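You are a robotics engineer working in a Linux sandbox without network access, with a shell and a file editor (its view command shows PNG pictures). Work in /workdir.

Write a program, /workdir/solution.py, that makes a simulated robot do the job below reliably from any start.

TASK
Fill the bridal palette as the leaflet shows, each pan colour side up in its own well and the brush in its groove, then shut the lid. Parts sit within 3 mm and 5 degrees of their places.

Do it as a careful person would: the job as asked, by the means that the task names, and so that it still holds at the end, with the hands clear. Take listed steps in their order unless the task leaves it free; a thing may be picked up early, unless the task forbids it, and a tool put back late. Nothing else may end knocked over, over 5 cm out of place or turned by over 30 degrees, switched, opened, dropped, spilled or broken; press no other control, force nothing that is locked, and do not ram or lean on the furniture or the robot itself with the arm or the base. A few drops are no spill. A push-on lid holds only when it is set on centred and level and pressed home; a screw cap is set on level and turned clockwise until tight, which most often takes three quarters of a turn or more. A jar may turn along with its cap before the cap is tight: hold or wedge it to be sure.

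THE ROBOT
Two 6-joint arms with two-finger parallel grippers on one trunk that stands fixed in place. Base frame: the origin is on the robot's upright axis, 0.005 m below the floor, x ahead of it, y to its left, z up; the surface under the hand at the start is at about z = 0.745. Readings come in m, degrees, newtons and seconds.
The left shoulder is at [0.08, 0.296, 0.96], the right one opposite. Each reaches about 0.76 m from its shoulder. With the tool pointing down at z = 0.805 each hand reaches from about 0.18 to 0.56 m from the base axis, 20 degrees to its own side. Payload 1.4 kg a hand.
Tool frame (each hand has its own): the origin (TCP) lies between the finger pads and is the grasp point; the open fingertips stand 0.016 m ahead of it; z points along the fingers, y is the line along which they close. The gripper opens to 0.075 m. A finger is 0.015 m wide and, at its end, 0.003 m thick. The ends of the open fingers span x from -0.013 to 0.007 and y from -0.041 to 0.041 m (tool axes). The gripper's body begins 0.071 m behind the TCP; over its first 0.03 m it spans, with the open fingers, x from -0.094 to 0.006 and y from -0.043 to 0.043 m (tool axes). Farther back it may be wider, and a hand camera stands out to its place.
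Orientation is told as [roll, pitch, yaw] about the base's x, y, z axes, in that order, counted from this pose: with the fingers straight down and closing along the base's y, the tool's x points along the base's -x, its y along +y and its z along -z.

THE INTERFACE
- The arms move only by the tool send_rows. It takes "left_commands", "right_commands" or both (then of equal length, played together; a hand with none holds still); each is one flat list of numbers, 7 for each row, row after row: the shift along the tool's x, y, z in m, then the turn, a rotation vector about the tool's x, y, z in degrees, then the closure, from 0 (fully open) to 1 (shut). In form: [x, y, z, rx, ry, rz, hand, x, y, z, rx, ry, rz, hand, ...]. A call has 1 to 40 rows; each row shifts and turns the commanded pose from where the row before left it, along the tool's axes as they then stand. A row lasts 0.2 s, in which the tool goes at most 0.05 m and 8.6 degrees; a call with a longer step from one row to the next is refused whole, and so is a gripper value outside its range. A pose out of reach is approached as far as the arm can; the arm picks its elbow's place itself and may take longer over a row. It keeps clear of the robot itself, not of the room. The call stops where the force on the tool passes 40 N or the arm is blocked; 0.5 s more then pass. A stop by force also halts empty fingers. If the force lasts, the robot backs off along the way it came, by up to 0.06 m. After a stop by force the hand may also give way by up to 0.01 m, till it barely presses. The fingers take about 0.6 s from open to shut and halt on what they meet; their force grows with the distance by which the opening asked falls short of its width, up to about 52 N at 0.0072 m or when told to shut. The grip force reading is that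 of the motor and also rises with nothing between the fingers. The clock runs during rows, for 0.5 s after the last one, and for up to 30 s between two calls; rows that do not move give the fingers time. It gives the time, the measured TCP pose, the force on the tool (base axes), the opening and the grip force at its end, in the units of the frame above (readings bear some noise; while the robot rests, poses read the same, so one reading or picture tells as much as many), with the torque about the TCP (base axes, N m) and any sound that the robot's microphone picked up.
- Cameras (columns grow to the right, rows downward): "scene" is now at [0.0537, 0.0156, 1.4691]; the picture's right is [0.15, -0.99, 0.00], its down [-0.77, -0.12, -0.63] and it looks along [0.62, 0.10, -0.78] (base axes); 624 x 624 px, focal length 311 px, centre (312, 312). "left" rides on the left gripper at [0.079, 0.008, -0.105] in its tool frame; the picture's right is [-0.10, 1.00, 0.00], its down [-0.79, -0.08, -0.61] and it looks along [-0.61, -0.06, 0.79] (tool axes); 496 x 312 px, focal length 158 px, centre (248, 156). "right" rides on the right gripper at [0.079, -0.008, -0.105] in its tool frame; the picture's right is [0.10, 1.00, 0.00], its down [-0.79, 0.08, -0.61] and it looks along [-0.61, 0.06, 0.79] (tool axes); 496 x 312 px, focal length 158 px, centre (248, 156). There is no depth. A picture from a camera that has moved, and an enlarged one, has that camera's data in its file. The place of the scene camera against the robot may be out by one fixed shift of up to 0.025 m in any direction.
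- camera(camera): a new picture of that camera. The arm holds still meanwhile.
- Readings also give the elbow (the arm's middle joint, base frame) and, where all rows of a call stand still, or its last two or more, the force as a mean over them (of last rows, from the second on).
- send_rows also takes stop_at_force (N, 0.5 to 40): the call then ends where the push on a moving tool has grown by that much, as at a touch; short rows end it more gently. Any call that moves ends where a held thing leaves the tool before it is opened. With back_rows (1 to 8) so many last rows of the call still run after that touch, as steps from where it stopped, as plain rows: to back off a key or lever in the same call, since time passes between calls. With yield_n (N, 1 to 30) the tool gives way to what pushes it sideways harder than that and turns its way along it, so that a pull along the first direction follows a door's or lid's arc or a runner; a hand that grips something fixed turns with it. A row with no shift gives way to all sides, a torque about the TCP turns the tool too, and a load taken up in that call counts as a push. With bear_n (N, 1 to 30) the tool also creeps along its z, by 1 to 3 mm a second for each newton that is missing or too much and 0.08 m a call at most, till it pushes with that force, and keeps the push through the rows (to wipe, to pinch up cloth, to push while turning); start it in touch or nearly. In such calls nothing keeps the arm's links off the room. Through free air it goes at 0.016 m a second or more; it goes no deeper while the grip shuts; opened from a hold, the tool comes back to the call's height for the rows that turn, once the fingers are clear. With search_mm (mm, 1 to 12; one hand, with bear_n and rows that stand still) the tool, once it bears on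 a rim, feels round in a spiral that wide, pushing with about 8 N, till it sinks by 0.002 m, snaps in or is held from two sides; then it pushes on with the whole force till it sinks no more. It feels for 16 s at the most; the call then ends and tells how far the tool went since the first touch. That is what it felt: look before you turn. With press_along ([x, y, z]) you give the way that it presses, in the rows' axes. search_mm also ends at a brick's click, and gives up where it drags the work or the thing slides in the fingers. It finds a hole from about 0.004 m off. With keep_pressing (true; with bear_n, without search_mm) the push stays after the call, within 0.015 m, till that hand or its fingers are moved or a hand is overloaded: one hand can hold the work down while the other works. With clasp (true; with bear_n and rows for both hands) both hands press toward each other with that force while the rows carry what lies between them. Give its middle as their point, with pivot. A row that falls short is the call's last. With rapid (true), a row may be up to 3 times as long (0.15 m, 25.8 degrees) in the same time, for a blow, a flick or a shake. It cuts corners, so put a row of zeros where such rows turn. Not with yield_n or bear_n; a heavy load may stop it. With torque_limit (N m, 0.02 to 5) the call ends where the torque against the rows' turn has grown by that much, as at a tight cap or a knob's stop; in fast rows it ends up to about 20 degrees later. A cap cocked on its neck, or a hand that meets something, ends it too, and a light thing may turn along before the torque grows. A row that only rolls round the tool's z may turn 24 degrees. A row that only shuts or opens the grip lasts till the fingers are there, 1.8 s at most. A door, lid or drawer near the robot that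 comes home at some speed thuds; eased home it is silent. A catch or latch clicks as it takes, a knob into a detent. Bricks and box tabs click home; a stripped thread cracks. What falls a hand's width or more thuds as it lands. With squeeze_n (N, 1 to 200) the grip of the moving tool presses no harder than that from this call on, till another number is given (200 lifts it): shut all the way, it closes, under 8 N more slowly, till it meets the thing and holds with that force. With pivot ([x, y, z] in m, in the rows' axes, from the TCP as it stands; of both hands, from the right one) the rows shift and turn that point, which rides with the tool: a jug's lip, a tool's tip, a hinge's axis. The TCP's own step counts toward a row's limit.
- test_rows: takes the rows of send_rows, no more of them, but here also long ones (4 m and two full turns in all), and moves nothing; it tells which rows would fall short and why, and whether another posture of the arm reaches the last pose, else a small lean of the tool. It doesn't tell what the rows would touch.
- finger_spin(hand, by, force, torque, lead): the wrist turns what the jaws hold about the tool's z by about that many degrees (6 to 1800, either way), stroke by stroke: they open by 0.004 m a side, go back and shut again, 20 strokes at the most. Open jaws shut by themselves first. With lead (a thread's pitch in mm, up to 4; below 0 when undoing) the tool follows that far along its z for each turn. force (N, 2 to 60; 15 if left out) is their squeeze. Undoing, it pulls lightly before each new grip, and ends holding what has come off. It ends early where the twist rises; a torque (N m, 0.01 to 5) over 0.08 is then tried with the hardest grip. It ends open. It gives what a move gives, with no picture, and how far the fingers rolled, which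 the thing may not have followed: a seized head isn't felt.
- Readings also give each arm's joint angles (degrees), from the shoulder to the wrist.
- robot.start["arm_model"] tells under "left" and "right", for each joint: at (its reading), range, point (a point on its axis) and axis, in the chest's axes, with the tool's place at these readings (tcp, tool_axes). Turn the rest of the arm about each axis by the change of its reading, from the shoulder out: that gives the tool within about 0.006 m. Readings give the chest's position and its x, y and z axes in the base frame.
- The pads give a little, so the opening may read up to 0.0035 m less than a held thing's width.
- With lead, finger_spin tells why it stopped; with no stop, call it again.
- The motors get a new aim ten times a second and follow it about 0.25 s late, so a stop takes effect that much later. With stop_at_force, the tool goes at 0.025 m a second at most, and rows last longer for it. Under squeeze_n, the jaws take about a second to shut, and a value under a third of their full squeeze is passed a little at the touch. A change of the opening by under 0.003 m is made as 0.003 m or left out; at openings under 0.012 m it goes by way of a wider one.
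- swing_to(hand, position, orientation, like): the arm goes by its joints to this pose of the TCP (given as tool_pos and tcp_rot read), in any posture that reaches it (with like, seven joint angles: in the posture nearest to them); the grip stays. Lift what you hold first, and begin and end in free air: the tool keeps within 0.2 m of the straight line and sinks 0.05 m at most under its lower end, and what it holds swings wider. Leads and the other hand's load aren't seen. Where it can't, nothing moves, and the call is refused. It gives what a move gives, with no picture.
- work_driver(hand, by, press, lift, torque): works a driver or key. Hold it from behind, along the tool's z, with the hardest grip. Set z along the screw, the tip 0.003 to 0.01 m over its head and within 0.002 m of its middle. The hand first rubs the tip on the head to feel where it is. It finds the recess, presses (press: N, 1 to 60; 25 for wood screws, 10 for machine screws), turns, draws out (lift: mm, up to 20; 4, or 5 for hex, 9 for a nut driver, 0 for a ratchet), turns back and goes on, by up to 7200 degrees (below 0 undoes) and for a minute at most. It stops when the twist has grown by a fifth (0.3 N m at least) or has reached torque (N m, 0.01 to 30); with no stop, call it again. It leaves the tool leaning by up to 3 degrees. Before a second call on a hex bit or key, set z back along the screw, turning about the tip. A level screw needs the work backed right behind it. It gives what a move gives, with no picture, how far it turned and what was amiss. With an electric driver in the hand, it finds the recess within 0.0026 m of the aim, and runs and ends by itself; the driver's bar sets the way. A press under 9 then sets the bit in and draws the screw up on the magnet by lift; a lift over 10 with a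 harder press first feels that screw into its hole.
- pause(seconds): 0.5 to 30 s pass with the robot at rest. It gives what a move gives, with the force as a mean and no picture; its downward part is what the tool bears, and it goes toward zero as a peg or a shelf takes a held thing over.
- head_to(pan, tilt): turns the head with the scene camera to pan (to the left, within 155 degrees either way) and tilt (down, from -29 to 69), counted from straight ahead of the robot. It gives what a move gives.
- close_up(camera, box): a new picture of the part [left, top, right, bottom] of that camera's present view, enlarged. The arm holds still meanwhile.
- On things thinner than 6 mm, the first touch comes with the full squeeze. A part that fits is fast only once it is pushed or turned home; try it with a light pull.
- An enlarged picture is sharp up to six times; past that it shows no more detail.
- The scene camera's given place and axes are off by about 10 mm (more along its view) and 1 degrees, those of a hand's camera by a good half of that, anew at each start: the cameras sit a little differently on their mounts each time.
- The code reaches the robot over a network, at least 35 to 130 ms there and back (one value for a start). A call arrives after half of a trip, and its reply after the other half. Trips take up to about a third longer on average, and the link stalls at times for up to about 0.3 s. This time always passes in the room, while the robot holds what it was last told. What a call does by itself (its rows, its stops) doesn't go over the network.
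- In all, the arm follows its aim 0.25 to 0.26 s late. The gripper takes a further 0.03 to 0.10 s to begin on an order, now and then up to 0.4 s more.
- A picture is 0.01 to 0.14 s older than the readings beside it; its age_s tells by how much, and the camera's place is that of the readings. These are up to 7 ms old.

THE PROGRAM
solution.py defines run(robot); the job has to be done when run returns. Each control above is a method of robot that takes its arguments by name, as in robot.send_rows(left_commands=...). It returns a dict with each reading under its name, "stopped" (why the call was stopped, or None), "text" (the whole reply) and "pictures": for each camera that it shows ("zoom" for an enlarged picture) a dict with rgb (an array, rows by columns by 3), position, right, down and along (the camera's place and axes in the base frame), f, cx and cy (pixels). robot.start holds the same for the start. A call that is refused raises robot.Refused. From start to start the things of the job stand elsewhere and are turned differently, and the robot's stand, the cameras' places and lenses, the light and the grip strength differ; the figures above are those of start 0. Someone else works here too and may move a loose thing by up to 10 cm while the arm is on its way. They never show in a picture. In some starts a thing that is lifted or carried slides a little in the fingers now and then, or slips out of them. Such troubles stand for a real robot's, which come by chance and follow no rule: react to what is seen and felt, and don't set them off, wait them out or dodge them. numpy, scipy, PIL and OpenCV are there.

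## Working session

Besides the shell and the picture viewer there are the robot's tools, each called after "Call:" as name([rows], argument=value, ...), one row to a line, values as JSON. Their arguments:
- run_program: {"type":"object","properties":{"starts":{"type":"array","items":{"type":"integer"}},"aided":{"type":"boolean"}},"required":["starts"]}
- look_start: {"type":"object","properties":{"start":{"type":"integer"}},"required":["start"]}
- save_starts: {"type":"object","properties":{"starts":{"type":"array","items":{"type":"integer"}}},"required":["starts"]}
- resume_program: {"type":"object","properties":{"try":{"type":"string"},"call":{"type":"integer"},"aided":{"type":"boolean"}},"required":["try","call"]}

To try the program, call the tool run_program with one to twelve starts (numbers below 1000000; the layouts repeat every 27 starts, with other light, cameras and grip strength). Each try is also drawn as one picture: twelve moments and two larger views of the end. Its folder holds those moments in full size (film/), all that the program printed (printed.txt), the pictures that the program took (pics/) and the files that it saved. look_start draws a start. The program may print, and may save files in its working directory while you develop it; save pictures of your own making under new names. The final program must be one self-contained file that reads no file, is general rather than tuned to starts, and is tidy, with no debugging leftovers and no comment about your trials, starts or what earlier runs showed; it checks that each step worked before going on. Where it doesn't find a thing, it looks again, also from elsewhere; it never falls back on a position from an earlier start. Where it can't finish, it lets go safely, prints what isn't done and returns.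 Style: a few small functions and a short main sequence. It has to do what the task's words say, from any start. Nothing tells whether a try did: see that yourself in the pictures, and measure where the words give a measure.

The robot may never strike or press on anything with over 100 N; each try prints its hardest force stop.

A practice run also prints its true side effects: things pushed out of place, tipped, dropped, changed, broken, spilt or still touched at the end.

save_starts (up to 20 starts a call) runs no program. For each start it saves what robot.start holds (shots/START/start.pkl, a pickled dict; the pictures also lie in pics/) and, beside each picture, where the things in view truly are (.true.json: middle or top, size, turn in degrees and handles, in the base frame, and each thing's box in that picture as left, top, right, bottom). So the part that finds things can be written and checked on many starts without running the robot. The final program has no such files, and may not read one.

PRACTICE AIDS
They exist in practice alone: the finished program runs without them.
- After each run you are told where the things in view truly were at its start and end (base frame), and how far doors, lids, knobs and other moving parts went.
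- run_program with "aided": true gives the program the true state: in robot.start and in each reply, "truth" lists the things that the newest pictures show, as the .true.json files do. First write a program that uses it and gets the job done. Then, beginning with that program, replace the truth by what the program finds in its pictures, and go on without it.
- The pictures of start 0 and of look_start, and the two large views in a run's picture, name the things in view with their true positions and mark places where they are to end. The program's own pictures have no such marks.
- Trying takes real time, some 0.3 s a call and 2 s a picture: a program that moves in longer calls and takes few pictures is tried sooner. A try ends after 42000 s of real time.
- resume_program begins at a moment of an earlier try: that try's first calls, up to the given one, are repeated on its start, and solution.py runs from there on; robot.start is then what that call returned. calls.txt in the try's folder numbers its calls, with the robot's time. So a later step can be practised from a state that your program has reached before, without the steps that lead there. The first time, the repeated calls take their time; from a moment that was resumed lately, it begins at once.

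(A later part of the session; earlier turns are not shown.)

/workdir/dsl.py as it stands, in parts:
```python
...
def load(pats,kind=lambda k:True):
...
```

View /workdir/tmp/a.png

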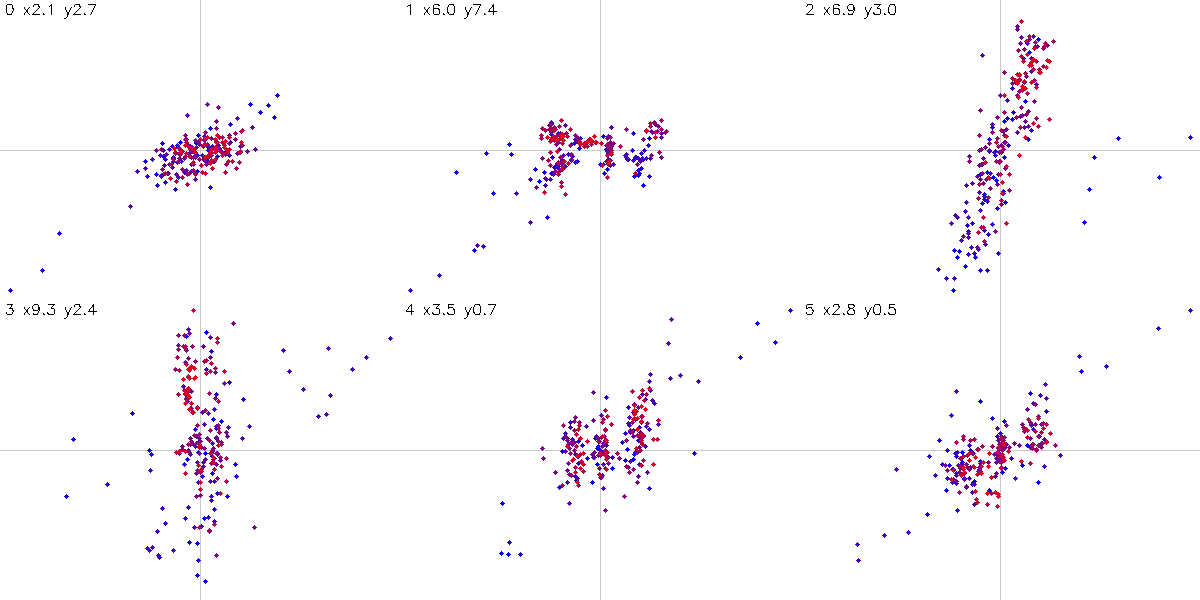

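```bash
cd /workdir && cat > tmp/oor.py <<'E'
import pickle,sys
for d in sys.argv[1:]:
    s,rec=pickle.load(open(d+'/rec.pkl','rb'))
    for i,(k,a,r) in enumerate(rec):
        for x in r:
            if not x.startswith(('left_','right_','time','chest','head pan','text','pictures','truth','stopped','stops so')): print(d[5:],i+1,list(a)[0][:5],x[:24],str(r[x])[:170],r.get('left_tool_pos'),r.get('right_tool_pos'))
E
python3 tmp/oor.py runs/012_start0 runs/012_start6 runs/011_*
```

```text
012_start0 1 left_ left joints allow a turn [80.0, -160.0] [0.2559, 0.4825, 0.9342] [0.2982, -0.4056, 0.9576]
012_start0 3 camer 3.59 times; it has an f,  None None
012_start0 4 right right joints allow a tur [170.0, -80.0] [0.2561, 0.482, 0.9343] [0.2557, -0.4803, 0.9336]
012_start0 6 camer 3.57 times; it has an f,  None None
012_start0 7 camer 2.05 times; it has an f,  None None
012_start0 8 camer 2.23 times; it has an f,  None None
012_start0 9 camer 6.18 times; it has an f,  None None
012_start0 10 left_ left joints allow a turn [160.0, -80.0] [0.4567, 0.08, 0.8551] [0.2557, -0.4801, 0.9338]
012_start0 11 camer 1.72 times; it has an f,  None None
012_start0 12 left_ left joints allow a turn [150.0, -80.0] [0.471, 0.0841, 0.79] [0.2557, -0.4801, 0.9338]
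012_start0 13 camer 1.75 times; it has an f,  None None
012_start0 14 left_ left joints allow a turn [150.0, -80.0] [0.4699, 0.0856, 0.7712] [0.2557, -0.4801, 0.9338]
012_start0 15 left_ left joints allow a turn [160.0, -80.0] [0.4693, 0.0857, 0.772] [0.2557, -0.4801, 0.9338]
012_start0 16 left_ left joints allow a turn [160.0, -80.0] [0.4685, 0.0854, 0.7729] [0.2557, -0.4801, 0.9338]
012_start0 17 left_ left joints allow a turn [150.0, -80.0] [0.456, 0.083, 0.7741] [0.2557, -0.4801, 0.9338]
012_start0 18 left_ left joints allow a turn [150.0, -80.0] [0.4199, 0.0789, 0.7741] [0.2557, -0.4801, 0.9338]
012_start0 19 left_ left joints allow a turn [150.0, -80.0] [0.3973, 0.0745, 0.7742] [0.2557, -0.4801, 0.9338]
012_start0 20 left_ left joints allow a turn [160.0, -80.0] [0.3799, 0.0648, 0.774] [0.2557, -0.4801, 0.9338]
012_start0 21 left_ left joints allow a turn [160.0, -80.0] [0.3652, 0.0545, 0.7743] [0.2557, -0.4801, 0.9338]
012_start0 22 left_ left joints allow a turn [160.0, -80.0] [0.366, 0.0556, 0.7741] [0.2557, -0.4801, 0.9338]
012_start0 23 left_ left joints allow a turn [160.0, -80.0] [0.3658, 0.0557, 0.7742] [0.2557, -0.4801, 0.9338]
012_start0 24 left_ left joints allow a turn [160.0, -80.0] [0.3658, 0.0566, 0.8254] [0.2557, -0.4801, 0.9338]
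012_start0 25 left_ left joints allow a turn [80.0, -160.0] [0.2556, 0.4786, 0.9348] [0.2557, -0.4801, 0.9338]
012_start0 26 camer 2.05 times; it has an f,  None None
012_start0 27 camer 2.21 times; it has an f,  None None
012_start0 28 camer 5.47 times; it has an f,  None None
012_start0 29 right right joints allow a tur [120.0, -120.0] [0.2554, 0.4784, 0.9347] [0.4388, 0.027, 0.9274]
012_start0 30 camer 1.92 times; it has an f,  None None
012_start0 31 right right joints allow a tur [110.0, -120.0] [0.2554, 0.4784, 0.9347] [0.558, 0.0115, 0.8513]
012_start0 32 left_ left joints allow a turn [150.0, -90.0] [0.3207, 0.1045, 0.8343] [0.5591, 0.0118, 0.8499]
012_start0 33 camer 1.91 times; it has an f,  None None
012_start0 34 left_ left joints allow a turn [150.0, -90.0] [0.3229, 0.1119, 0.787] [0.5591, 0.0118, 0.8499]
012_start0 35 left_ left joints allow a turn [150.0, -90.0] [0.3342, 0.1064, 0.7764] [0.57, 0.0054, 0.8519]
012_start0 36 right right joints allow a tur [120.0, -120.0] [0.3344, 0.1064, 0.7764] [0.5511, 0.0072, 0.8696]
012_start0 37 camer taken  None None
012_start0 38 right right joints allow a tur [120.0, -120.0] [0.3371, 0.1048, 0.7763] [0.5501, 0.01, 0.8734]
012_start0 39 camer taken  None None
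012_start0 40 right right joints allow a tur [120.0, -120.0] [0.3374, 0.1046, 0.7763] [0.5078, 0.0168, 0.9062]
012_start0 41 camer taken  None None
012_start0 42 right right joints allow a tur [120.0, -120.0] [0.3395, 0.1031, 0.7763] [0.4533, 0.0308, 0.9018]
012_start0 43 camer taken  None None
012_start0 44 right right joints allow a tur [120.0, -60.0] [0.34, 0.1028, 0.7763] [0.4098, 0.0297, 0.8929]
012_start0 45 camer taken  None None
012_start0 46 right right joints allow a tur [70.0, -10.0] [0.3401, 0.1028, 0.7763] [0.3792, 0.0312, 0.8817]
012_start0 47 camer taken  None None
012_start0 48 left_ left hand out of reach,  row 1 (row 1: the arm would meet the robot's body; short by 0.018 m and 1.0 degrees) [0.3243, 0.1096, 0.7778] [0.3778, 0.0315, 0.8808]
012_start0 48 left_ left joints allow a turn [150.0, 0.0] [0.3243, 0.1096, 0.7778] [0.3778, 0.0315, 0.8808]
012_start0 49 left_ left hand out of reach,  row 1 (row 1: the arm would meet the other arm; short by 0.017 m and 0.0 degrees) [0.3244, 0.1116, 0.7776] [0.3777, 0.0316, 0.8808]
012_start0 49 left_ left joints allow a turn [0.0, -90.0] [0.3244, 0.1116, 0.7776] [0.3777, 0.0316, 0.8808]
012_start0 50 right right hand out of reach, row 2 (row 2: the arm would meet the other arm; short by 0.007 m and 1.0 degrees) [0.3244, 0.1116, 0.7776] [0.3776, 0.0317, 0.8808]
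012_start0 50 right right joints allow a tur [60.0, 0.0] [0.3244, 0.1116, 0.7776] [0.3776, 0.0317, 0.8808]
012_start0 51 camer taken  None None
012_start0 52 right right hand out of reach, row 7 (row 7: the arm would meet the other arm; short by 0.008 m and 1.0 degrees) [0.3238, 0.1108, 0.7774] [0.3735, 0.0305, 0.8712]
012_start0 52 right right joints allow a tur [60.0, 0.0] [0.3238, 0.1108, 0.7774] [0.3735, 0.0305, 0.8712]
012_start0 53 camer taken  None None
012_start0 54 right right joints allow a tur [60.0, -10.0] [0.3238, 0.1108, 0.7774] [0.3644, 0.0334, 0.8527]
012_start0 55 camer taken  None None
012_start0 56 right right joints allow a tur [70.0, 0.0] [0.322, 0.1114, 0.7766] [0.3626, 0.0318, 0.8383]
012_start0 57 camer taken  None None
012_start0 58 right right joints allow a tur [70.0, 0.0] [0.3218, 0.1114, 0.7765] [0.3624, 0.0323, 0.8336]
012_start0 59 camer taken  None None
012_start0 60 right right joints allow a tur [80.0, 0.0] [0.3211, 0.1115, 0.7761] [0.3623, 0.0309, 0.8257]
012_start0 61 camer taken  None None
012_start0 62 right right joints allow a tur [80.0, 0.0] [0.3204, 0.1118, 0.7758] [0.3611, 0.0296, 0.8098]
012_start0 63 camer taken  None None
012_start0 64 right right joints allow a tur [80.0, 0.0] [0.3203, 0.1118, 0.7757] [0.3606, 0.0309, 0.8037]
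012_start0 65 camer taken  None None
012_start0 66 right right joints allow a tur [80.0, 0.0] [0.3203, 0.1118, 0.7757] [0.3611, 0.0311, 0.7991]
012_start0 67 camer taken  None None
012_start0 68 right right joints allow a tur [90.0, 0.0] [0.32, 0.112, 0.7753] [0.3643, 0.0308, 0.7962]
012_start0 69 camer taken  None None
012_start0 70 right right joints allow a tur [90.0, 0.0] [0.32, 0.1121, 0.7753] [0.3677, 0.0322, 0.7953]
012_start0 71 camer taken  None None
012_start0 72 right right joints allow a tur [60.0, -60.0] [0.3204, 0.1117, 0.7755] [0.4098, 0.0374, 0.9058]
012_start0 73 right right hand out of reach, row 2 (row 2: joint 4 at its end (1 is at the shoulder); short by 0.024 m and 1.0 degrees) [0.3204, 0.1118, 0.7755] [0.4438, 0.0409, 0.963]
012_start0 73 right right joints allow a tur [120.0, -120.0] [0.3204, 0.1118, 0.7755] [0.4438, 0.0409, 0.963]
012_start0 74 camer 5.29 times; it has an f,  None None
012_start6 1 left_ left joints allow a turn [80.0, -160.0] [0.2557, 0.4809, 0.934] [0.2608, -0.4588, 1.0021]
012_start6 3 camer 3.59 times; it has an f,  None None
012_start6 4 right right joints allow a tur [160.0, -80.0] [0.256, 0.4803, 0.9341] [0.2562, -0.4797, 0.9333]
012_start6 6 camer 3.49 times; it has an f,  None None
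012_start6 7 camer 2.86 times; it has an f,  None None
012_start6 8 camer 2.44 times; it has an f,  None None
012_start6 9 camer 6.93 times; it has an f,  None None
012_start6 10 right right joints allow a tur [10.0, -50.0] [0.256, 0.4803, 0.9341] [0.5091, -0.0521, 0.8646]
012_start6 11 camer 1.31 times; it has an f,  None None
012_start6 12 right right joints allow a tur [190.0, -50.0] [0.256, 0.4803, 0.9341] [0.5307, -0.039, 0.7921]
012_start6 13 camer 1.57 times; it has an f,  None None
012_start6 14 right right joints allow a tur [190.0, -50.0] [0.256, 0.4803, 0.9341] [0.5266, -0.0376, 0.7747]
012_start6 15 right right joints allow a tur [190.0, -50.0] [0.256, 0.4803, 0.9341] [0.5274, -0.0385, 0.7765]
012_start6 16 right right joints allow a tur [190.0, -50.0] [0.256, 0.4803, 0.9341] [0.5263, -0.0384, 0.7765]
012_start6 17 right right joints allow a tur [180.0, -50.0] [0.256, 0.4803, 0.9341] [0.4601, -0.0498, 0.7759]
012_start6 18 right right joints allow a tur [180.0, -60.0] [0.256, 0.4803, 0.9341] [0.3882, -0.0581, 0.7756]
012_start6 19 right right joints allow a tur [160.0, -80.0] [0.256, 0.4803, 0.9341] [0.3383, -0.0532, 0.7758]
012_start6 20 right right joints allow a tur [110.0, -130.0] [0.256, 0.4803, 0.9341] [0.3223, -0.0272, 0.7743]
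012_start6 21 right right joints allow a tur [70.0, -170.0] [0.256, 0.4803, 0.9341] [0.3302, -0.0131, 0.7764]
012_start6 22 right right joints allow a tur [70.0, -170.0] [0.256, 0.4803, 0.9341] [0.3305, -0.012, 0.7774]
012_start6 23 right right joints allow a tur [70.0, -170.0] [0.256, 0.4803, 0.9341] [0.3309, -0.0125, 0.7775]
012_start6 24 right right joints allow a tur [70.0, -170.0] [0.256, 0.4803, 0.9341] [0.3316, -0.0131, 0.8284]
012_start6 25 right right joints allow a tur [160.0, -80.0] [0.256, 0.4803, 0.9341] [0.2553, -0.4803, 0.9343]
012_start6 26 camer 2.79 times; it has an f,  None None
012_start6 27 camer 2.37 times; it has an f,  None None
012_start6 28 camer 6.37 times; it has an f,  None None
012_start6 29 right right joints allow a tur [120.0, -120.0] [0.2559, 0.4803, 0.9341] [0.4358, -0.0411, 0.9144]
012_start6 30 camer 1.89 times; it has an f,  None None
012_start6 31 right right joints allow a tur [120.0, -120.0] [0.256, 0.4803, 0.9341] [0.5508, -0.0394, 0.8473]
012_start6 32 left_ left joints allow a turn [120.0, -70.0] [0.2894, 0.0205, 0.8565] [0.5507, -0.0395, 0.847]
012_start6 33 camer 2.01 times; it has an f,  None None
012_start6 34 left_ left hand out of reach,  row 3 (row 3: the arm would meet the robot's body; short by 0.005 m and 0.0 degrees) [0.2894, 0.0181, 0.8289] [0.5507, -0.0395, 0.847]
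012_start6 34 left_ left joints allow a turn [130.0, -70.0] [0.2894, 0.0181, 0.8289] [0.5507, -0.0395, 0.847]
012_start6 35 left_ left hand out of reach,  row 10 (row 10: the arm would meet the robot's body; short by 0.005 m and 0.0 degrees) [0.2881, 0.0196, 0.8281] [0.5507, -0.0395, 0.847]
012_start6 35 left_ left joints allow a turn [130.0, -70.0] [0.2881, 0.0196, 0.8281] [0.5507, -0.0395, 0.847]
012_start6 36 right right joints allow a tur [120.0, -120.0] [0.2883, 0.0192, 0.8283] [0.5266, -0.0426, 0.857]
012_start6 37 camer taken  None None
012_start6 38 right right joints allow a tur [120.0, -120.0] [0.2884, 0.0192, 0.8283] [0.5142, -0.0406, 0.8638]
012_start6 39 camer taken  None None
012_start6 40 right right joints allow a tur [120.0, -120.0] [0.2884, 0.0192, 0.8283] [0.476, -0.0399, 0.885]
012_start6 41 camer taken  None None
012_start6 42 right right joints allow a tur [40.0, -120.0] [0.2884, 0.0192, 0.8283] [0.426, -0.0418, 0.8951]
012_start6 43 camer taken  None None
012_start6 44 right right joints allow a tur [30.0, -70.0] [0.2884, 0.0192, 0.8283] [0.3866, -0.0427, 0.8923]
012_start6 45 camer taken  None None
012_start6 46 right right joints allow a tur [40.0, -20.0] [0.2884, 0.0192, 0.8283] [0.352, -0.0433, 0.879]
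012_start6 47 camer taken  None None
012_start6 48 left_ left hand out of reach,  row 3 (row 3: the arm would meet the other arm; short by 0.033 m and 0.0 degrees) [0.2808, 0.0257, 0.8888] [0.3517, -0.0428, 0.8791]
012_start6 48 left_ left joints allow a turn [0.0, -70.0] [0.2808, 0.0257, 0.8888] [0.3517, -0.0428, 0.8791]
012_start6 49 left_ left hand out of reach,  row 1 (row 1: the arm would meet the other arm; short by 0.04 m and 1.0 degrees) [0.2793, 0.0278, 0.8882] [0.3517, -0.0429, 0.8791]
012_start6 49 left_ left joints allow a turn [0.0, -70.0] [0.2793, 0.0278, 0.8882] [0.3517, -0.0429, 0.8791]
012_start6 50 right right hand out of reach, row 1 (row 1: the arm would meet the other arm; short by 0.005 m and 1.0 degrees) [0.2793, 0.0278, 0.8882] [0.3517, -0.0429, 0.8791]
012_start6 50 right right joints allow a tur [120.0, 0.0] [0.2793, 0.0278, 0.8882] [0.3517, -0.0429, 0.8791]
012_start6 51 camer taken  None None
012_start6 52 right right hand out of reach, row 6 (row 6: the arm would meet the other arm; short by 0.008 m and 1.0 degrees) [0.2793, 0.0278, 0.8882] [0.3541, -0.0435, 0.878]
012_start6 52 right right joints allow a tur [120.0, 0.0] [0.2793, 0.0278, 0.8882] [0.3541, -0.0435, 0.878]
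012_start6 53 camer taken  None None
012_start6 54 right right hand out of reach, row 11 (row 11: the arm would meet the other arm; short by 0.008 m and 1.0 degrees) [0.2792, 0.0278, 0.8882] [0.3575, -0.04, 0.8784]
012_start6 54 right right joints allow a tur [120.0, 0.0] [0.2792, 0.0278, 0.8882] [0.3575, -0.04, 0.8784]
012_start6 55 camer taken  None None
012_start6 56 right right hand out of reach, row 14 (row 14: the arm would meet the other arm; short by 0.005 m and 0.0 degrees) [0.2792, 0.0278, 0.8882] [0.3558, -0.0412, 0.8688]
012_start6 56 right right joints allow a tur [120.0, 0.0] [0.2792, 0.0278, 0.8882] [0.3558, -0.0412, 0.8688]
012_start6 57 camer taken  None None
012_start6 58 right right joints allow a tur [120.0, 0.0] [0.2792, 0.0278, 0.8882] [0.3603, -0.0385, 0.8677]
012_start6 59 camer taken  None None
012_start6 60 right right joints allow a tur [120.0, 0.0] [0.2792, 0.0278, 0.8882] [0.3605, -0.0399, 0.8569]
012_start6 61 camer taken  None None
012_start6 62 right right joints allow a tur [120.0, 0.0] [0.2792, 0.0278, 0.8882] [0.3614, -0.0402, 0.8484]
012_start6 63 camer taken  None None
012_start6 64 right right joints allow a tur [120.0, 0.0] [0.2792, 0.0278, 0.8882] [0.3631, -0.0387, 0.8445]
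012_start6 65 camer taken  None None
012_start6 66 right right joints allow a tur [120.0, 0.0] [0.2792, 0.0278, 0.8882] [0.364, -0.0395, 0.8345]
012_start6 67 camer taken  None None
012_start6 68 right right joints allow a tur [120.0, 0.0] [0.2792, 0.0278, 0.8882] [0.3639, -0.0398, 0.8264]
012_start6 69 camer taken  None None
012_start6 70 right right joints allow a tur [120.0, 0.0] [0.2792, 0.0278, 0.8882] [0.3642, -0.0399, 0.818]
012_start6 71 camer taken  None None
012_start6 72 right right joints allow a tur [120.0, -120.0] [0.2792, 0.0278, 0.8882] [0.4368, -0.0436, 0.9836]
012_start6 73 right right hand out of reach, row 3 (row 3: joint 4 at its end (1 is at the shoulder); short by 0.039 m and 2.0 degrees) [0.2791, 0.0277, 0.8882] [0.4945, -0.0526, 1.077]
012_start6 73 right right joints allow a tur [120.0, -120.0] [0.2791, 0.0277, 0.8882] [0.4945, -0.0526, 1.077]
012_start6 74 camer 6.18 times; it has an f,  None None
011_start0 1 left_ left joints allow a turn [80.0, -160.0] [0.2559, 0.4825, 0.9342] [0.2982, -0.4056, 0.9576]
011_start0 3 camer 3.59 times; it has an f,  None None
011_start0 4 right right joints allow a tur [170.0, -80.0] [0.2561, 0.482, 0.9343] [0.2558, -0.4798, 0.9335]
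011_start0 6 camer 3.57 times; it has an f,  None None
011_start0 7 camer 2.05 times; it has an f,  None None
011_start0 8 camer 2.23 times; it has an f,  None None
011_start0 9 camer 6.18 times; it has an f,  None None
011_start0 10 left_ left joints allow a turn [160.0, -80.0] [0.4574, 0.0797, 0.8561] [0.2558, -0.4797, 0.9337]
< truncated lines 167-922 >
...turn [130.0, -100.0] [0.4917, 0.1, 0.7589] [0.2556, -0.4805, 0.9334]
011_start3 167 left_ left joints allow a turn [130.0, -100.0] [0.4917, 0.1002, 0.7589] [0.2556, -0.4805, 0.9334]
011_start3 168 left_ left joints allow a turn [130.0, -100.0] [0.4903, 0.1003, 0.7837] [0.2556, -0.4805, 0.9334]
011_start3 169 camer 6.93 times; it has an f,  None None
011_start3 170 left_ left joints allow a turn [130.0, -100.0] [0.3558, -0.0928, 0.8051] [0.2556, -0.4805, 0.9334]
011_start3 171 camer 1.78 times; it has an f,  None None
011_start3 172 left_ left joints allow a turn [130.0, -100.0] [0.3566, -0.0914, 0.787] [0.2556, -0.4805, 0.9334]
011_start3 173 camer 6.93 times; it has an f,  None None
011_start3 174 camer 3.12 times; it has an f,  None None
011_start3 175 left_ left joints allow a turn [130.0, -100.0] [0.3527, -0.0941, 0.77] [0.2556, -0.4805, 0.9334]
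011_start3 176 camer 3.14 times; it has an f,  None None
011_start3 177 left_ left joints allow a turn [80.0, -160.0] [0.255, 0.4808, 0.9334] [0.2556, -0.4805, 0.9334]
011_start3 178 camer 2.30 times; it has an f,  None None
011_start3 179 camer 2.12 times; it has an f,  None None
011_start3 180 camer 5.47 times; it has an f,  None None
011_start3 181 left_ left joints allow a turn [130.0, -100.0] [0.3535, -0.0924, 0.808] [0.2556, -0.4806, 0.9334]
011_start3 182 camer 1.77 times; it has an f,  None None
011_start3 183 left_ left joints allow a turn [130.0, -100.0] [0.3574, -0.0934, 0.789] [0.2556, -0.4806, 0.9334]
011_start3 184 camer 6.93 times; it has an f,  None None
011_start3 185 camer 3.02 times; it has an f,  None None
011_start3 186 left_ left joints allow a turn [130.0, -100.0] [0.3585, -0.0919, 0.7707] [0.2556, -0.4806, 0.9334]
011_start3 187 camer 3.12 times; it has an f,  None None
011_start3 188 left_ left joints allow a turn [130.0, -100.0] [0.3586, -0.0962, 0.7715] [0.2556, -0.4806, 0.9334]
011_start3 189 camer 3.03 times; it has an f,  None None
011_start3 190 left_ left joints allow a turn [80.0, -160.0] [0.255, 0.4804, 0.9322] [0.2556, -0.4806, 0.9334]
011_start3 191 camer 2.30 times; it has an f,  None None
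011_start3 192 camer 2.12 times; it has an f,  None None
011_start3 193 camer 5.47 times; it has an f,  None None
011_start3 194 left_ left joints allow a turn [130.0, -100.0] [0.3542, -0.0926, 0.8072] [0.2555, -0.4806, 0.9334]
011_start3 195 camer 1.77 times; it has an f,  None None
011_start3 196 left_ left joints allow a turn [130.0, -100.0] [0.3566, -0.0935, 0.7884] [0.2555, -0.4806, 0.9334]
011_start3 197 camer 6.93 times; it has an f,  None None
011_start3 198 camer 3.08 times; it has an f,  None None
011_start3 199 left_ left joints allow a turn [130.0, -100.0] [0.36, -0.0921, 0.7699] [0.2555, -0.4806, 0.9334]
011_start3 200 camer 3.08 times; it has an f,  None None
011_start3 201 left_ left joints allow a turn [130.0, -100.0] [0.3595, -0.0959, 0.7706] [0.2555, -0.4806, 0.9334]
011_start3 202 camer 3.01 times; it has an f,  None None
011_start3 203 left_ left joints allow a turn [130.0, -100.0] [0.3567, -0.0964, 0.7706] [0.2555, -0.4806, 0.9334]
011_start3 204 camer 3.06 times; it has an f,  None None
011_start3 205 left_ left joints allow a turn [80.0, -160.0] [0.2567, 0.4817, 0.9332] [0.2555, -0.4806, 0.9334]
011_start3 206 camer 2.30 times; it has an f,  None None
011_start3 207 camer 2.12 times; it has an f,  None None
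011_start3 208 camer 5.47 times; it has an f,  None None
011_start3 209 left_ left joints allow a turn [130.0, -100.0] [0.3549, -0.0968, 0.8085] [0.2555, -0.4806, 0.9334]
011_start3 210 camer 1.79 times; it has an f,  None None
011_start3 211 left_ left joints allow a turn [130.0, -100.0] [0.3565, -0.0933, 0.7875] [0.2555, -0.4806, 0.9334]
011_start3 212 camer 6.93 times; it has an f,  None None
011_start3 213 camer 3.08 times; it has an f,  None None
011_start3 214 left_ left joints allow a turn [130.0, -100.0] [0.3596, -0.0894, 0.7707] [0.2555, -0.4806, 0.9334]
011_start3 215 camer 3.15 times; it has an f,  None None
011_start3 216 left_ left joints allow a turn [130.0, -100.0] [0.3579, -0.0916, 0.771] [0.2555, -0.4806, 0.9334]
011_start3 217 camer 3.14 times; it has an f,  None None
011_start3 218 left_ left joints allow a turn [130.0, -100.0] [0.3551, -0.0938, 0.7709] [0.2555, -0.4806, 0.9334]
011_start3 219 camer 3.18 times; it has an f,  None None
011_start3 220 left_ left joints allow a turn [80.0, -170.0] [0.2552, 0.4811, 0.9328] [0.2555, -0.4806, 0.9334]
011_start3 221 camer 2.30 times; it has an f,  None None
011_start3 222 camer 2.12 times; it has an f,  None None
011_start3 223 camer 5.47 times; it has an f,  None None
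011_start3 224 left_ left joints allow a turn [130.0, -100.0] [0.3555, -0.0956, 0.8081] [0.2555, -0.4806, 0.9334]
011_start3 225 camer 1.78 times; it has an f,  None None
011_start3 226 left_ left joints allow a turn [130.0, -100.0] [0.3577, -0.0942, 0.7898] [0.2555, -0.4806, 0.9334]
011_start3 227 camer 6.93 times; it has an f,  None None
011_start3 228 camer 3.04 times; it has an f,  None None
011_start3 229 left_ left joints allow a turn [130.0, -100.0] [0.3593, -0.088, 0.7697] [0.2555, -0.4806, 0.9334]
011_start3 230 camer 3.22 times; it has an f,  None None
011_start3 231 left_ left joints allow a turn [130.0, -100.0] [0.3592, -0.091, 0.7703] [0.2555, -0.4806, 0.9334]
011_start3 232 camer 3.18 times; it has an f,  None None
011_start3 233 left_ left joints allow a turn [130.0, -100.0] [0.3563, -0.0921, 0.7705] [0.2555, -0.4806, 0.9334]
011_start3 234 camer 3.22 times; it has an f,  None None
011_start3 235 left_ left joints allow a turn [130.0, -100.0] [0.3584, -0.0907, 0.7699] [0.2555, -0.4806, 0.9334]
011_start3 236 camer 3.18 times; it has an f,  None None
011_start3 237 left_ left joints allow a turn [130.0, -100.0] [0.3588, -0.0908, 0.7701] [0.2555, -0.4806, 0.9334]
011_start3 238 camer 3.18 times; it has an f,  None None
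011_start3 239 left_ left joints allow a turn [130.0, -100.0] [0.3588, -0.091, 0.7707] [0.2555, -0.4806, 0.9334]
011_start3 240 left_ left joints allow a turn [130.0, -100.0] [0.3587, -0.0912, 0.7708] [0.2555, -0.4806, 0.9334]
011_start3 241 left_ left joints allow a turn [130.0, -100.0] [0.3586, -0.0903, 0.8214] [0.2555, -0.4806, 0.9334]
011_start3 242 left_ left joints allow a turn [80.0, -160.0] [0.2551, 0.4815, 0.933] [0.2555, -0.4806, 0.9334]
011_start3 243 camer 2.30 times; it has an f,  None None
011_start3 244 camer 2.12 times; it has an f,  None None
011_start3 245 camer 5.47 times; it has an f,  None None
011_start3 246 left_ left joints allow a turn [130.0, -110.0] [0.5608, 0.147, 0.8325] [0.2555, -0.4807, 0.9334]
011_start3 247 camer 4.10 times; it has an f,  None None
011_start3 248 left_ left joints allow a turn [120.0, -110.0] [0.5587, 0.1513, 0.7829] [0.2555, -0.4807, 0.9335]
011_start3 249 camer 6.64 times; it has an f,  None None
011_start3 250 left_ left joints allow a turn [120.0, -110.0] [0.5577, 0.1527, 0.7574] [0.2555, -0.4807, 0.9335]
011_start3 251 camer 6.93 times; it has an f,  None None
011_start3 252 left_ left joints allow a turn [120.0, -110.0] [0.5622, 0.1492, 0.7609] [0.2555, -0.4807, 0.9335]
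011_start3 253 camer 6.99 times; it has an f,  None None
011_start3 254 left_ left joints allow a turn [120.0, -110.0] [0.5617, 0.1494, 0.7604] [0.2555, -0.4807, 0.9335]
011_start3 255 left_ left joints allow a turn [120.0, -110.0] [0.5612, 0.1497, 0.7597] [0.2555, -0.4807, 0.9335]
011_start3 256 left_ left joints allow a turn [120.0, -110.0] [0.5593, 0.1515, 0.7824] [0.2555, -0.4807, 0.9335]
011_start3 257 camer 6.93 times; it has an f,  None None
011_start3 258 left_ left joints allow a turn [120.0, -120.0] [0.3561, -0.0505, 0.8062] [0.2555, -0.4807, 0.9335]
011_start3 259 camer 1.70 times; it has an f,  None None
011_start3 260 left_ left joints allow a turn [120.0, -120.0] [0.3585, -0.0508, 0.7853] [0.2555, -0.4807, 0.9335]
011_start3 261 camer 6.93 times; it has an f,  None None
011_start3 262 camer 3.03 times; it has an f,  None None
011_start3 263 left_ left joints allow a turn [120.0, -120.0] [0.3567, -0.0528, 0.7717] [0.2555, -0.4807, 0.9335]
011_start3 264 camer 3.06 times; it has an f,  None None
011_start3 265 left_ left joints allow a turn [120.0, -120.0] [0.3548, -0.0539, 0.7716] [0.2555, -0.4807, 0.9335]
011_start3 266 camer 3.04 times; it has an f,  None None
011_start3 267 left_ left joints allow a turn [120.0, -120.0] [0.3545, -0.0537, 0.7694] [0.2555, -0.4807, 0.9335]
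011_start3 268 camer 3.06 times; it has an f,  None None
011_start3 269 left_ left joints allow a turn [120.0, -120.0] [0.3553, -0.0529, 0.7704] [0.2555, -0.4807, 0.9335]
011_start3 270 left_ left joints allow a turn [120.0, -120.0] [0.3553, -0.0529, 0.7705] [0.2555, -0.4807, 0.9335]
011_start3 271 left_ left joints allow a turn [120.0, -120.0] [0.3552, -0.0517, 0.8216] [0.2555, -0.4807, 0.9335]
011_start3 272 left_ left joints allow a turn [80.0, -170.0] [0.254, 0.4813, 0.9336] [0.2555, -0.4807, 0.9335]
011_start3 273 camer 2.30 times; it has an f,  None None
011_start3 274 camer 2.12 times; it has an f,  None None
011_start3 275 camer 4.43 times; it has an f,  None None
011_start3 276 camer 4.46 times; it has an f,  None None
011_start3 277 camer 5.67 times; it has an f,  None None
011_start3 278 left_ left joints allow a turn [120.0, -120.0] [0.4825, 0.1699, 0.8294] [0.2555, -0.4807, 0.9335]
011_start3 279 camer 4.16 times; it has an f,  None None
011_start3 280 left_ left joints allow a turn [120.0, -120.0] [0.4828, 0.1734, 0.7804] [0.2555, -0.4807, 0.9335]
011_start3 281 camer 6.78 times; it has an f,  None None
011_start3 282 left_ left joints allow a turn [120.0, -120.0] [0.4841, 0.1752, 0.7572] [0.2555, -0.4807, 0.9335]
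011_start3 283 camer 6.99 times; it has an f,  None None
011_start3 284 left_ left joints allow a turn [120.0, -120.0] [0.4872, 0.1752, 0.7593] [0.2555, -0.4807, 0.9335]
011_start3 285 camer 6.93 times; it has an f,  None None
011_start3 286 left_ left joints allow a turn [120.0, -120.0] [0.4871, 0.1763, 0.7587] [0.2555, -0.4807, 0.9335]
011_start3 287 left_ left joints allow a turn [120.0, -120.0] [0.4871, 0.1763, 0.7586] [0.2555, -0.4807, 0.9335]
011_start3 288 left_ left joints allow a turn [120.0, -120.0] [0.4885, 0.1764, 0.7847] [0.2555, -0.4807, 0.9335]
011_start3 289 camer 6.99 times; it has an f,  None None
011_start3 290 left_ left joints allow a turn [110.0, -120.0] [0.3564, -0.0101, 0.8064] [0.2555, -0.4807, 0.9335]
011_start3 291 camer 1.74 times; it has an f,  None None
011_start3 292 left_ left joints allow a turn [80.0, -170.0] [0.2544, 0.4812, 0.9348] [0.2555, -0.4807, 0.9335]
011_start3 293 camer 2.30 times; it has an f,  None None
011_start3 294 camer 2.12 times; it has an f,  None None
011_start3 295 camer 4.43 times; it has an f,  None None
011_start3 296 camer 4.46 times; it has an f,  None None
011_start3 297 camer 5.67 times; it has an f,  None None
011_start3 298 left_ left joints allow a turn [110.0, -120.0] [0.3564, -0.0078, 0.8062] [0.2555, -0.4807, 0.9335]
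011_start3 299 camer 1.76 times; it has an f,  None None
011_start3 300 left_ left joints allow a turn [80.0, -170.0] [0.2558, 0.482, 0.9346] [0.2555, -0.4807, 0.9335]
011_start3 301 camer 2.30 times; it has an f,  None None
011_start3 302 camer 2.12 times; it has an f,  None None
011_start3 303 camer 4.43 times; it has an f,  None None
011_start3 304 camer 4.46 times; it has an f,  None None
011_start3 305 camer 5.67 times; it has an f,  None None
011_start3 306 left_ left joints allow a turn [110.0, -120.0] [0.3575, -0.0091, 0.8057] [0.2555, -0.4807, 0.9335]
011_start3 307 camer 1.73 times; it has an f,  None None
011_start3 308 left_ left joints allow a turn [80.0, -160.0] [0.2556, 0.4814, 0.933] [0.2555, -0.4807, 0.9335]
011_start3 309 camer 2.30 times; it has an f,  None None
011_start3 310 camer 2.12 times; it has an f,  None None
011_start3 311 camer 4.43 times; it has an f,  None None
011_start3 312 camer 4.46 times; it has an f,  None None
011_start3 313 camer 5.67 times; it has an f,  None None
011_start3 314 left_ left joints allow a turn [110.0, -120.0] [0.3569, -0.0079, 0.8051] [0.2555, -0.4808, 0.9335]
011_start3 315 camer 1.76 times; it has an f,  None None
011_start3 316 left_ left joints allow a turn [80.0, -170.0] [0.2551, 0.4811, 0.9329] [0.2555, -0.4807, 0.9335]
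011_start3 317 camer 2.30 times; it has an f,  None None
011_start3 318 camer 2.12 times; it has an f,  None None
011_start3 319 camer 4.43 times; it has an f,  None None
011_start3 320 camer 4.46 times; it has an f,  None None
011_start3 321 camer 5.67 times; it has an f,  None None
011_start3 322 left_ left joints allow a turn [110.0, -120.0] [0.3595, -0.009, 0.8042] [0.2555, -0.4808, 0.9335]
011_start3 323 camer 1.72 times; it has an f,  None None
011_start3 324 left_ left joints allow a turn [80.0, -170.0] [0.2547, 0.4813, 0.9335] [0.2555, -0.4808, 0.9335]
011_start3 325 camer 2.30 times; it has an f,  None None
011_start3 326 camer 2.12 times; it has an f,  None None
011_start3 327 camer 4.43 times; it has an f,  None None
011_start3 328 camer 4.46 times; it has an f,  None None
011_start3 329 camer 5.67 times; it has an f,  None None
011_start3 330 left_ left joints allow a turn [110.0, -120.0] [0.3589, -0.0105, 0.8053] [0.2555, -0.4808, 0.9335]
011_start3 331 camer 1.71 times; it has an f,  None None
011_start3 332 left_ left joints allow a turn [80.0, -170.0] [0.2548, 0.4819, 0.9334] [0.2555, -0.4808, 0.9335]
011_start3 333 camer 2.30 times; it has an f,  None None
011_start3 334 camer 2.12 times; it has an f,  None None
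011_start3 335 camer 4.43 times; it has an f,  None None
011_start3 336 camer 4.46 times; it has an f,  None None
011_start3 337 camer 5.67 times; it has an f,  None None
011_start3 338 left_ left joints allow a turn [110.0, -120.0] [0.3584, -0.0062, 0.8033] [0.2555, -0.4808, 0.9335]
011_start3 339 camer 1.77 times; it has an f,  None None
011_start3 340 left_ left joints allow a turn [80.0, -160.0] [0.2554, 0.4806, 0.9334] [0.2555, -0.4808, 0.9335]
011_start3 341 camer 2.30 times; it has an f,  None None
011_start3 342 camer 2.12 times; it has an f,  None None
011_start3 343 camer 4.43 times; it has an f,  None None
011_start3 344 camer 4.46 times; it has an f,  None None
011_start3 345 camer 5.67 times; it has an f,  None None
011_start3 346 left_ left joints allow a turn [110.0, -120.0] [0.3592, -0.0095, 0.8065] [0.2555, -0.4808, 0.9335]
011_start3 347 camer 1.71 times; it has an f,  None None
011_start3 348 left_ left joints allow a turn [80.0, -160.0] [0.2553, 0.4804, 0.9326] [0.2555, -0.4808, 0.9335]
011_start3 349 camer 2.30 times; it has an f,  None None
011_start3 350 camer 2.12 times; it has an f,  None None
011_start3 351 camer 4.43 times; it has an f,  None None
011_start3 352 camer 4.46 times; it has an f,  None None
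011_start3 353 camer 5.67 times; it has an f,  None None
011_start3 354 left_ left joints allow a turn [110.0, -120.0] [0.3591, -0.0085, 0.8054] [0.2555, -0.4808, 0.9335]
011_start3 355 camer 1.73 times; it has an f,  None None
```

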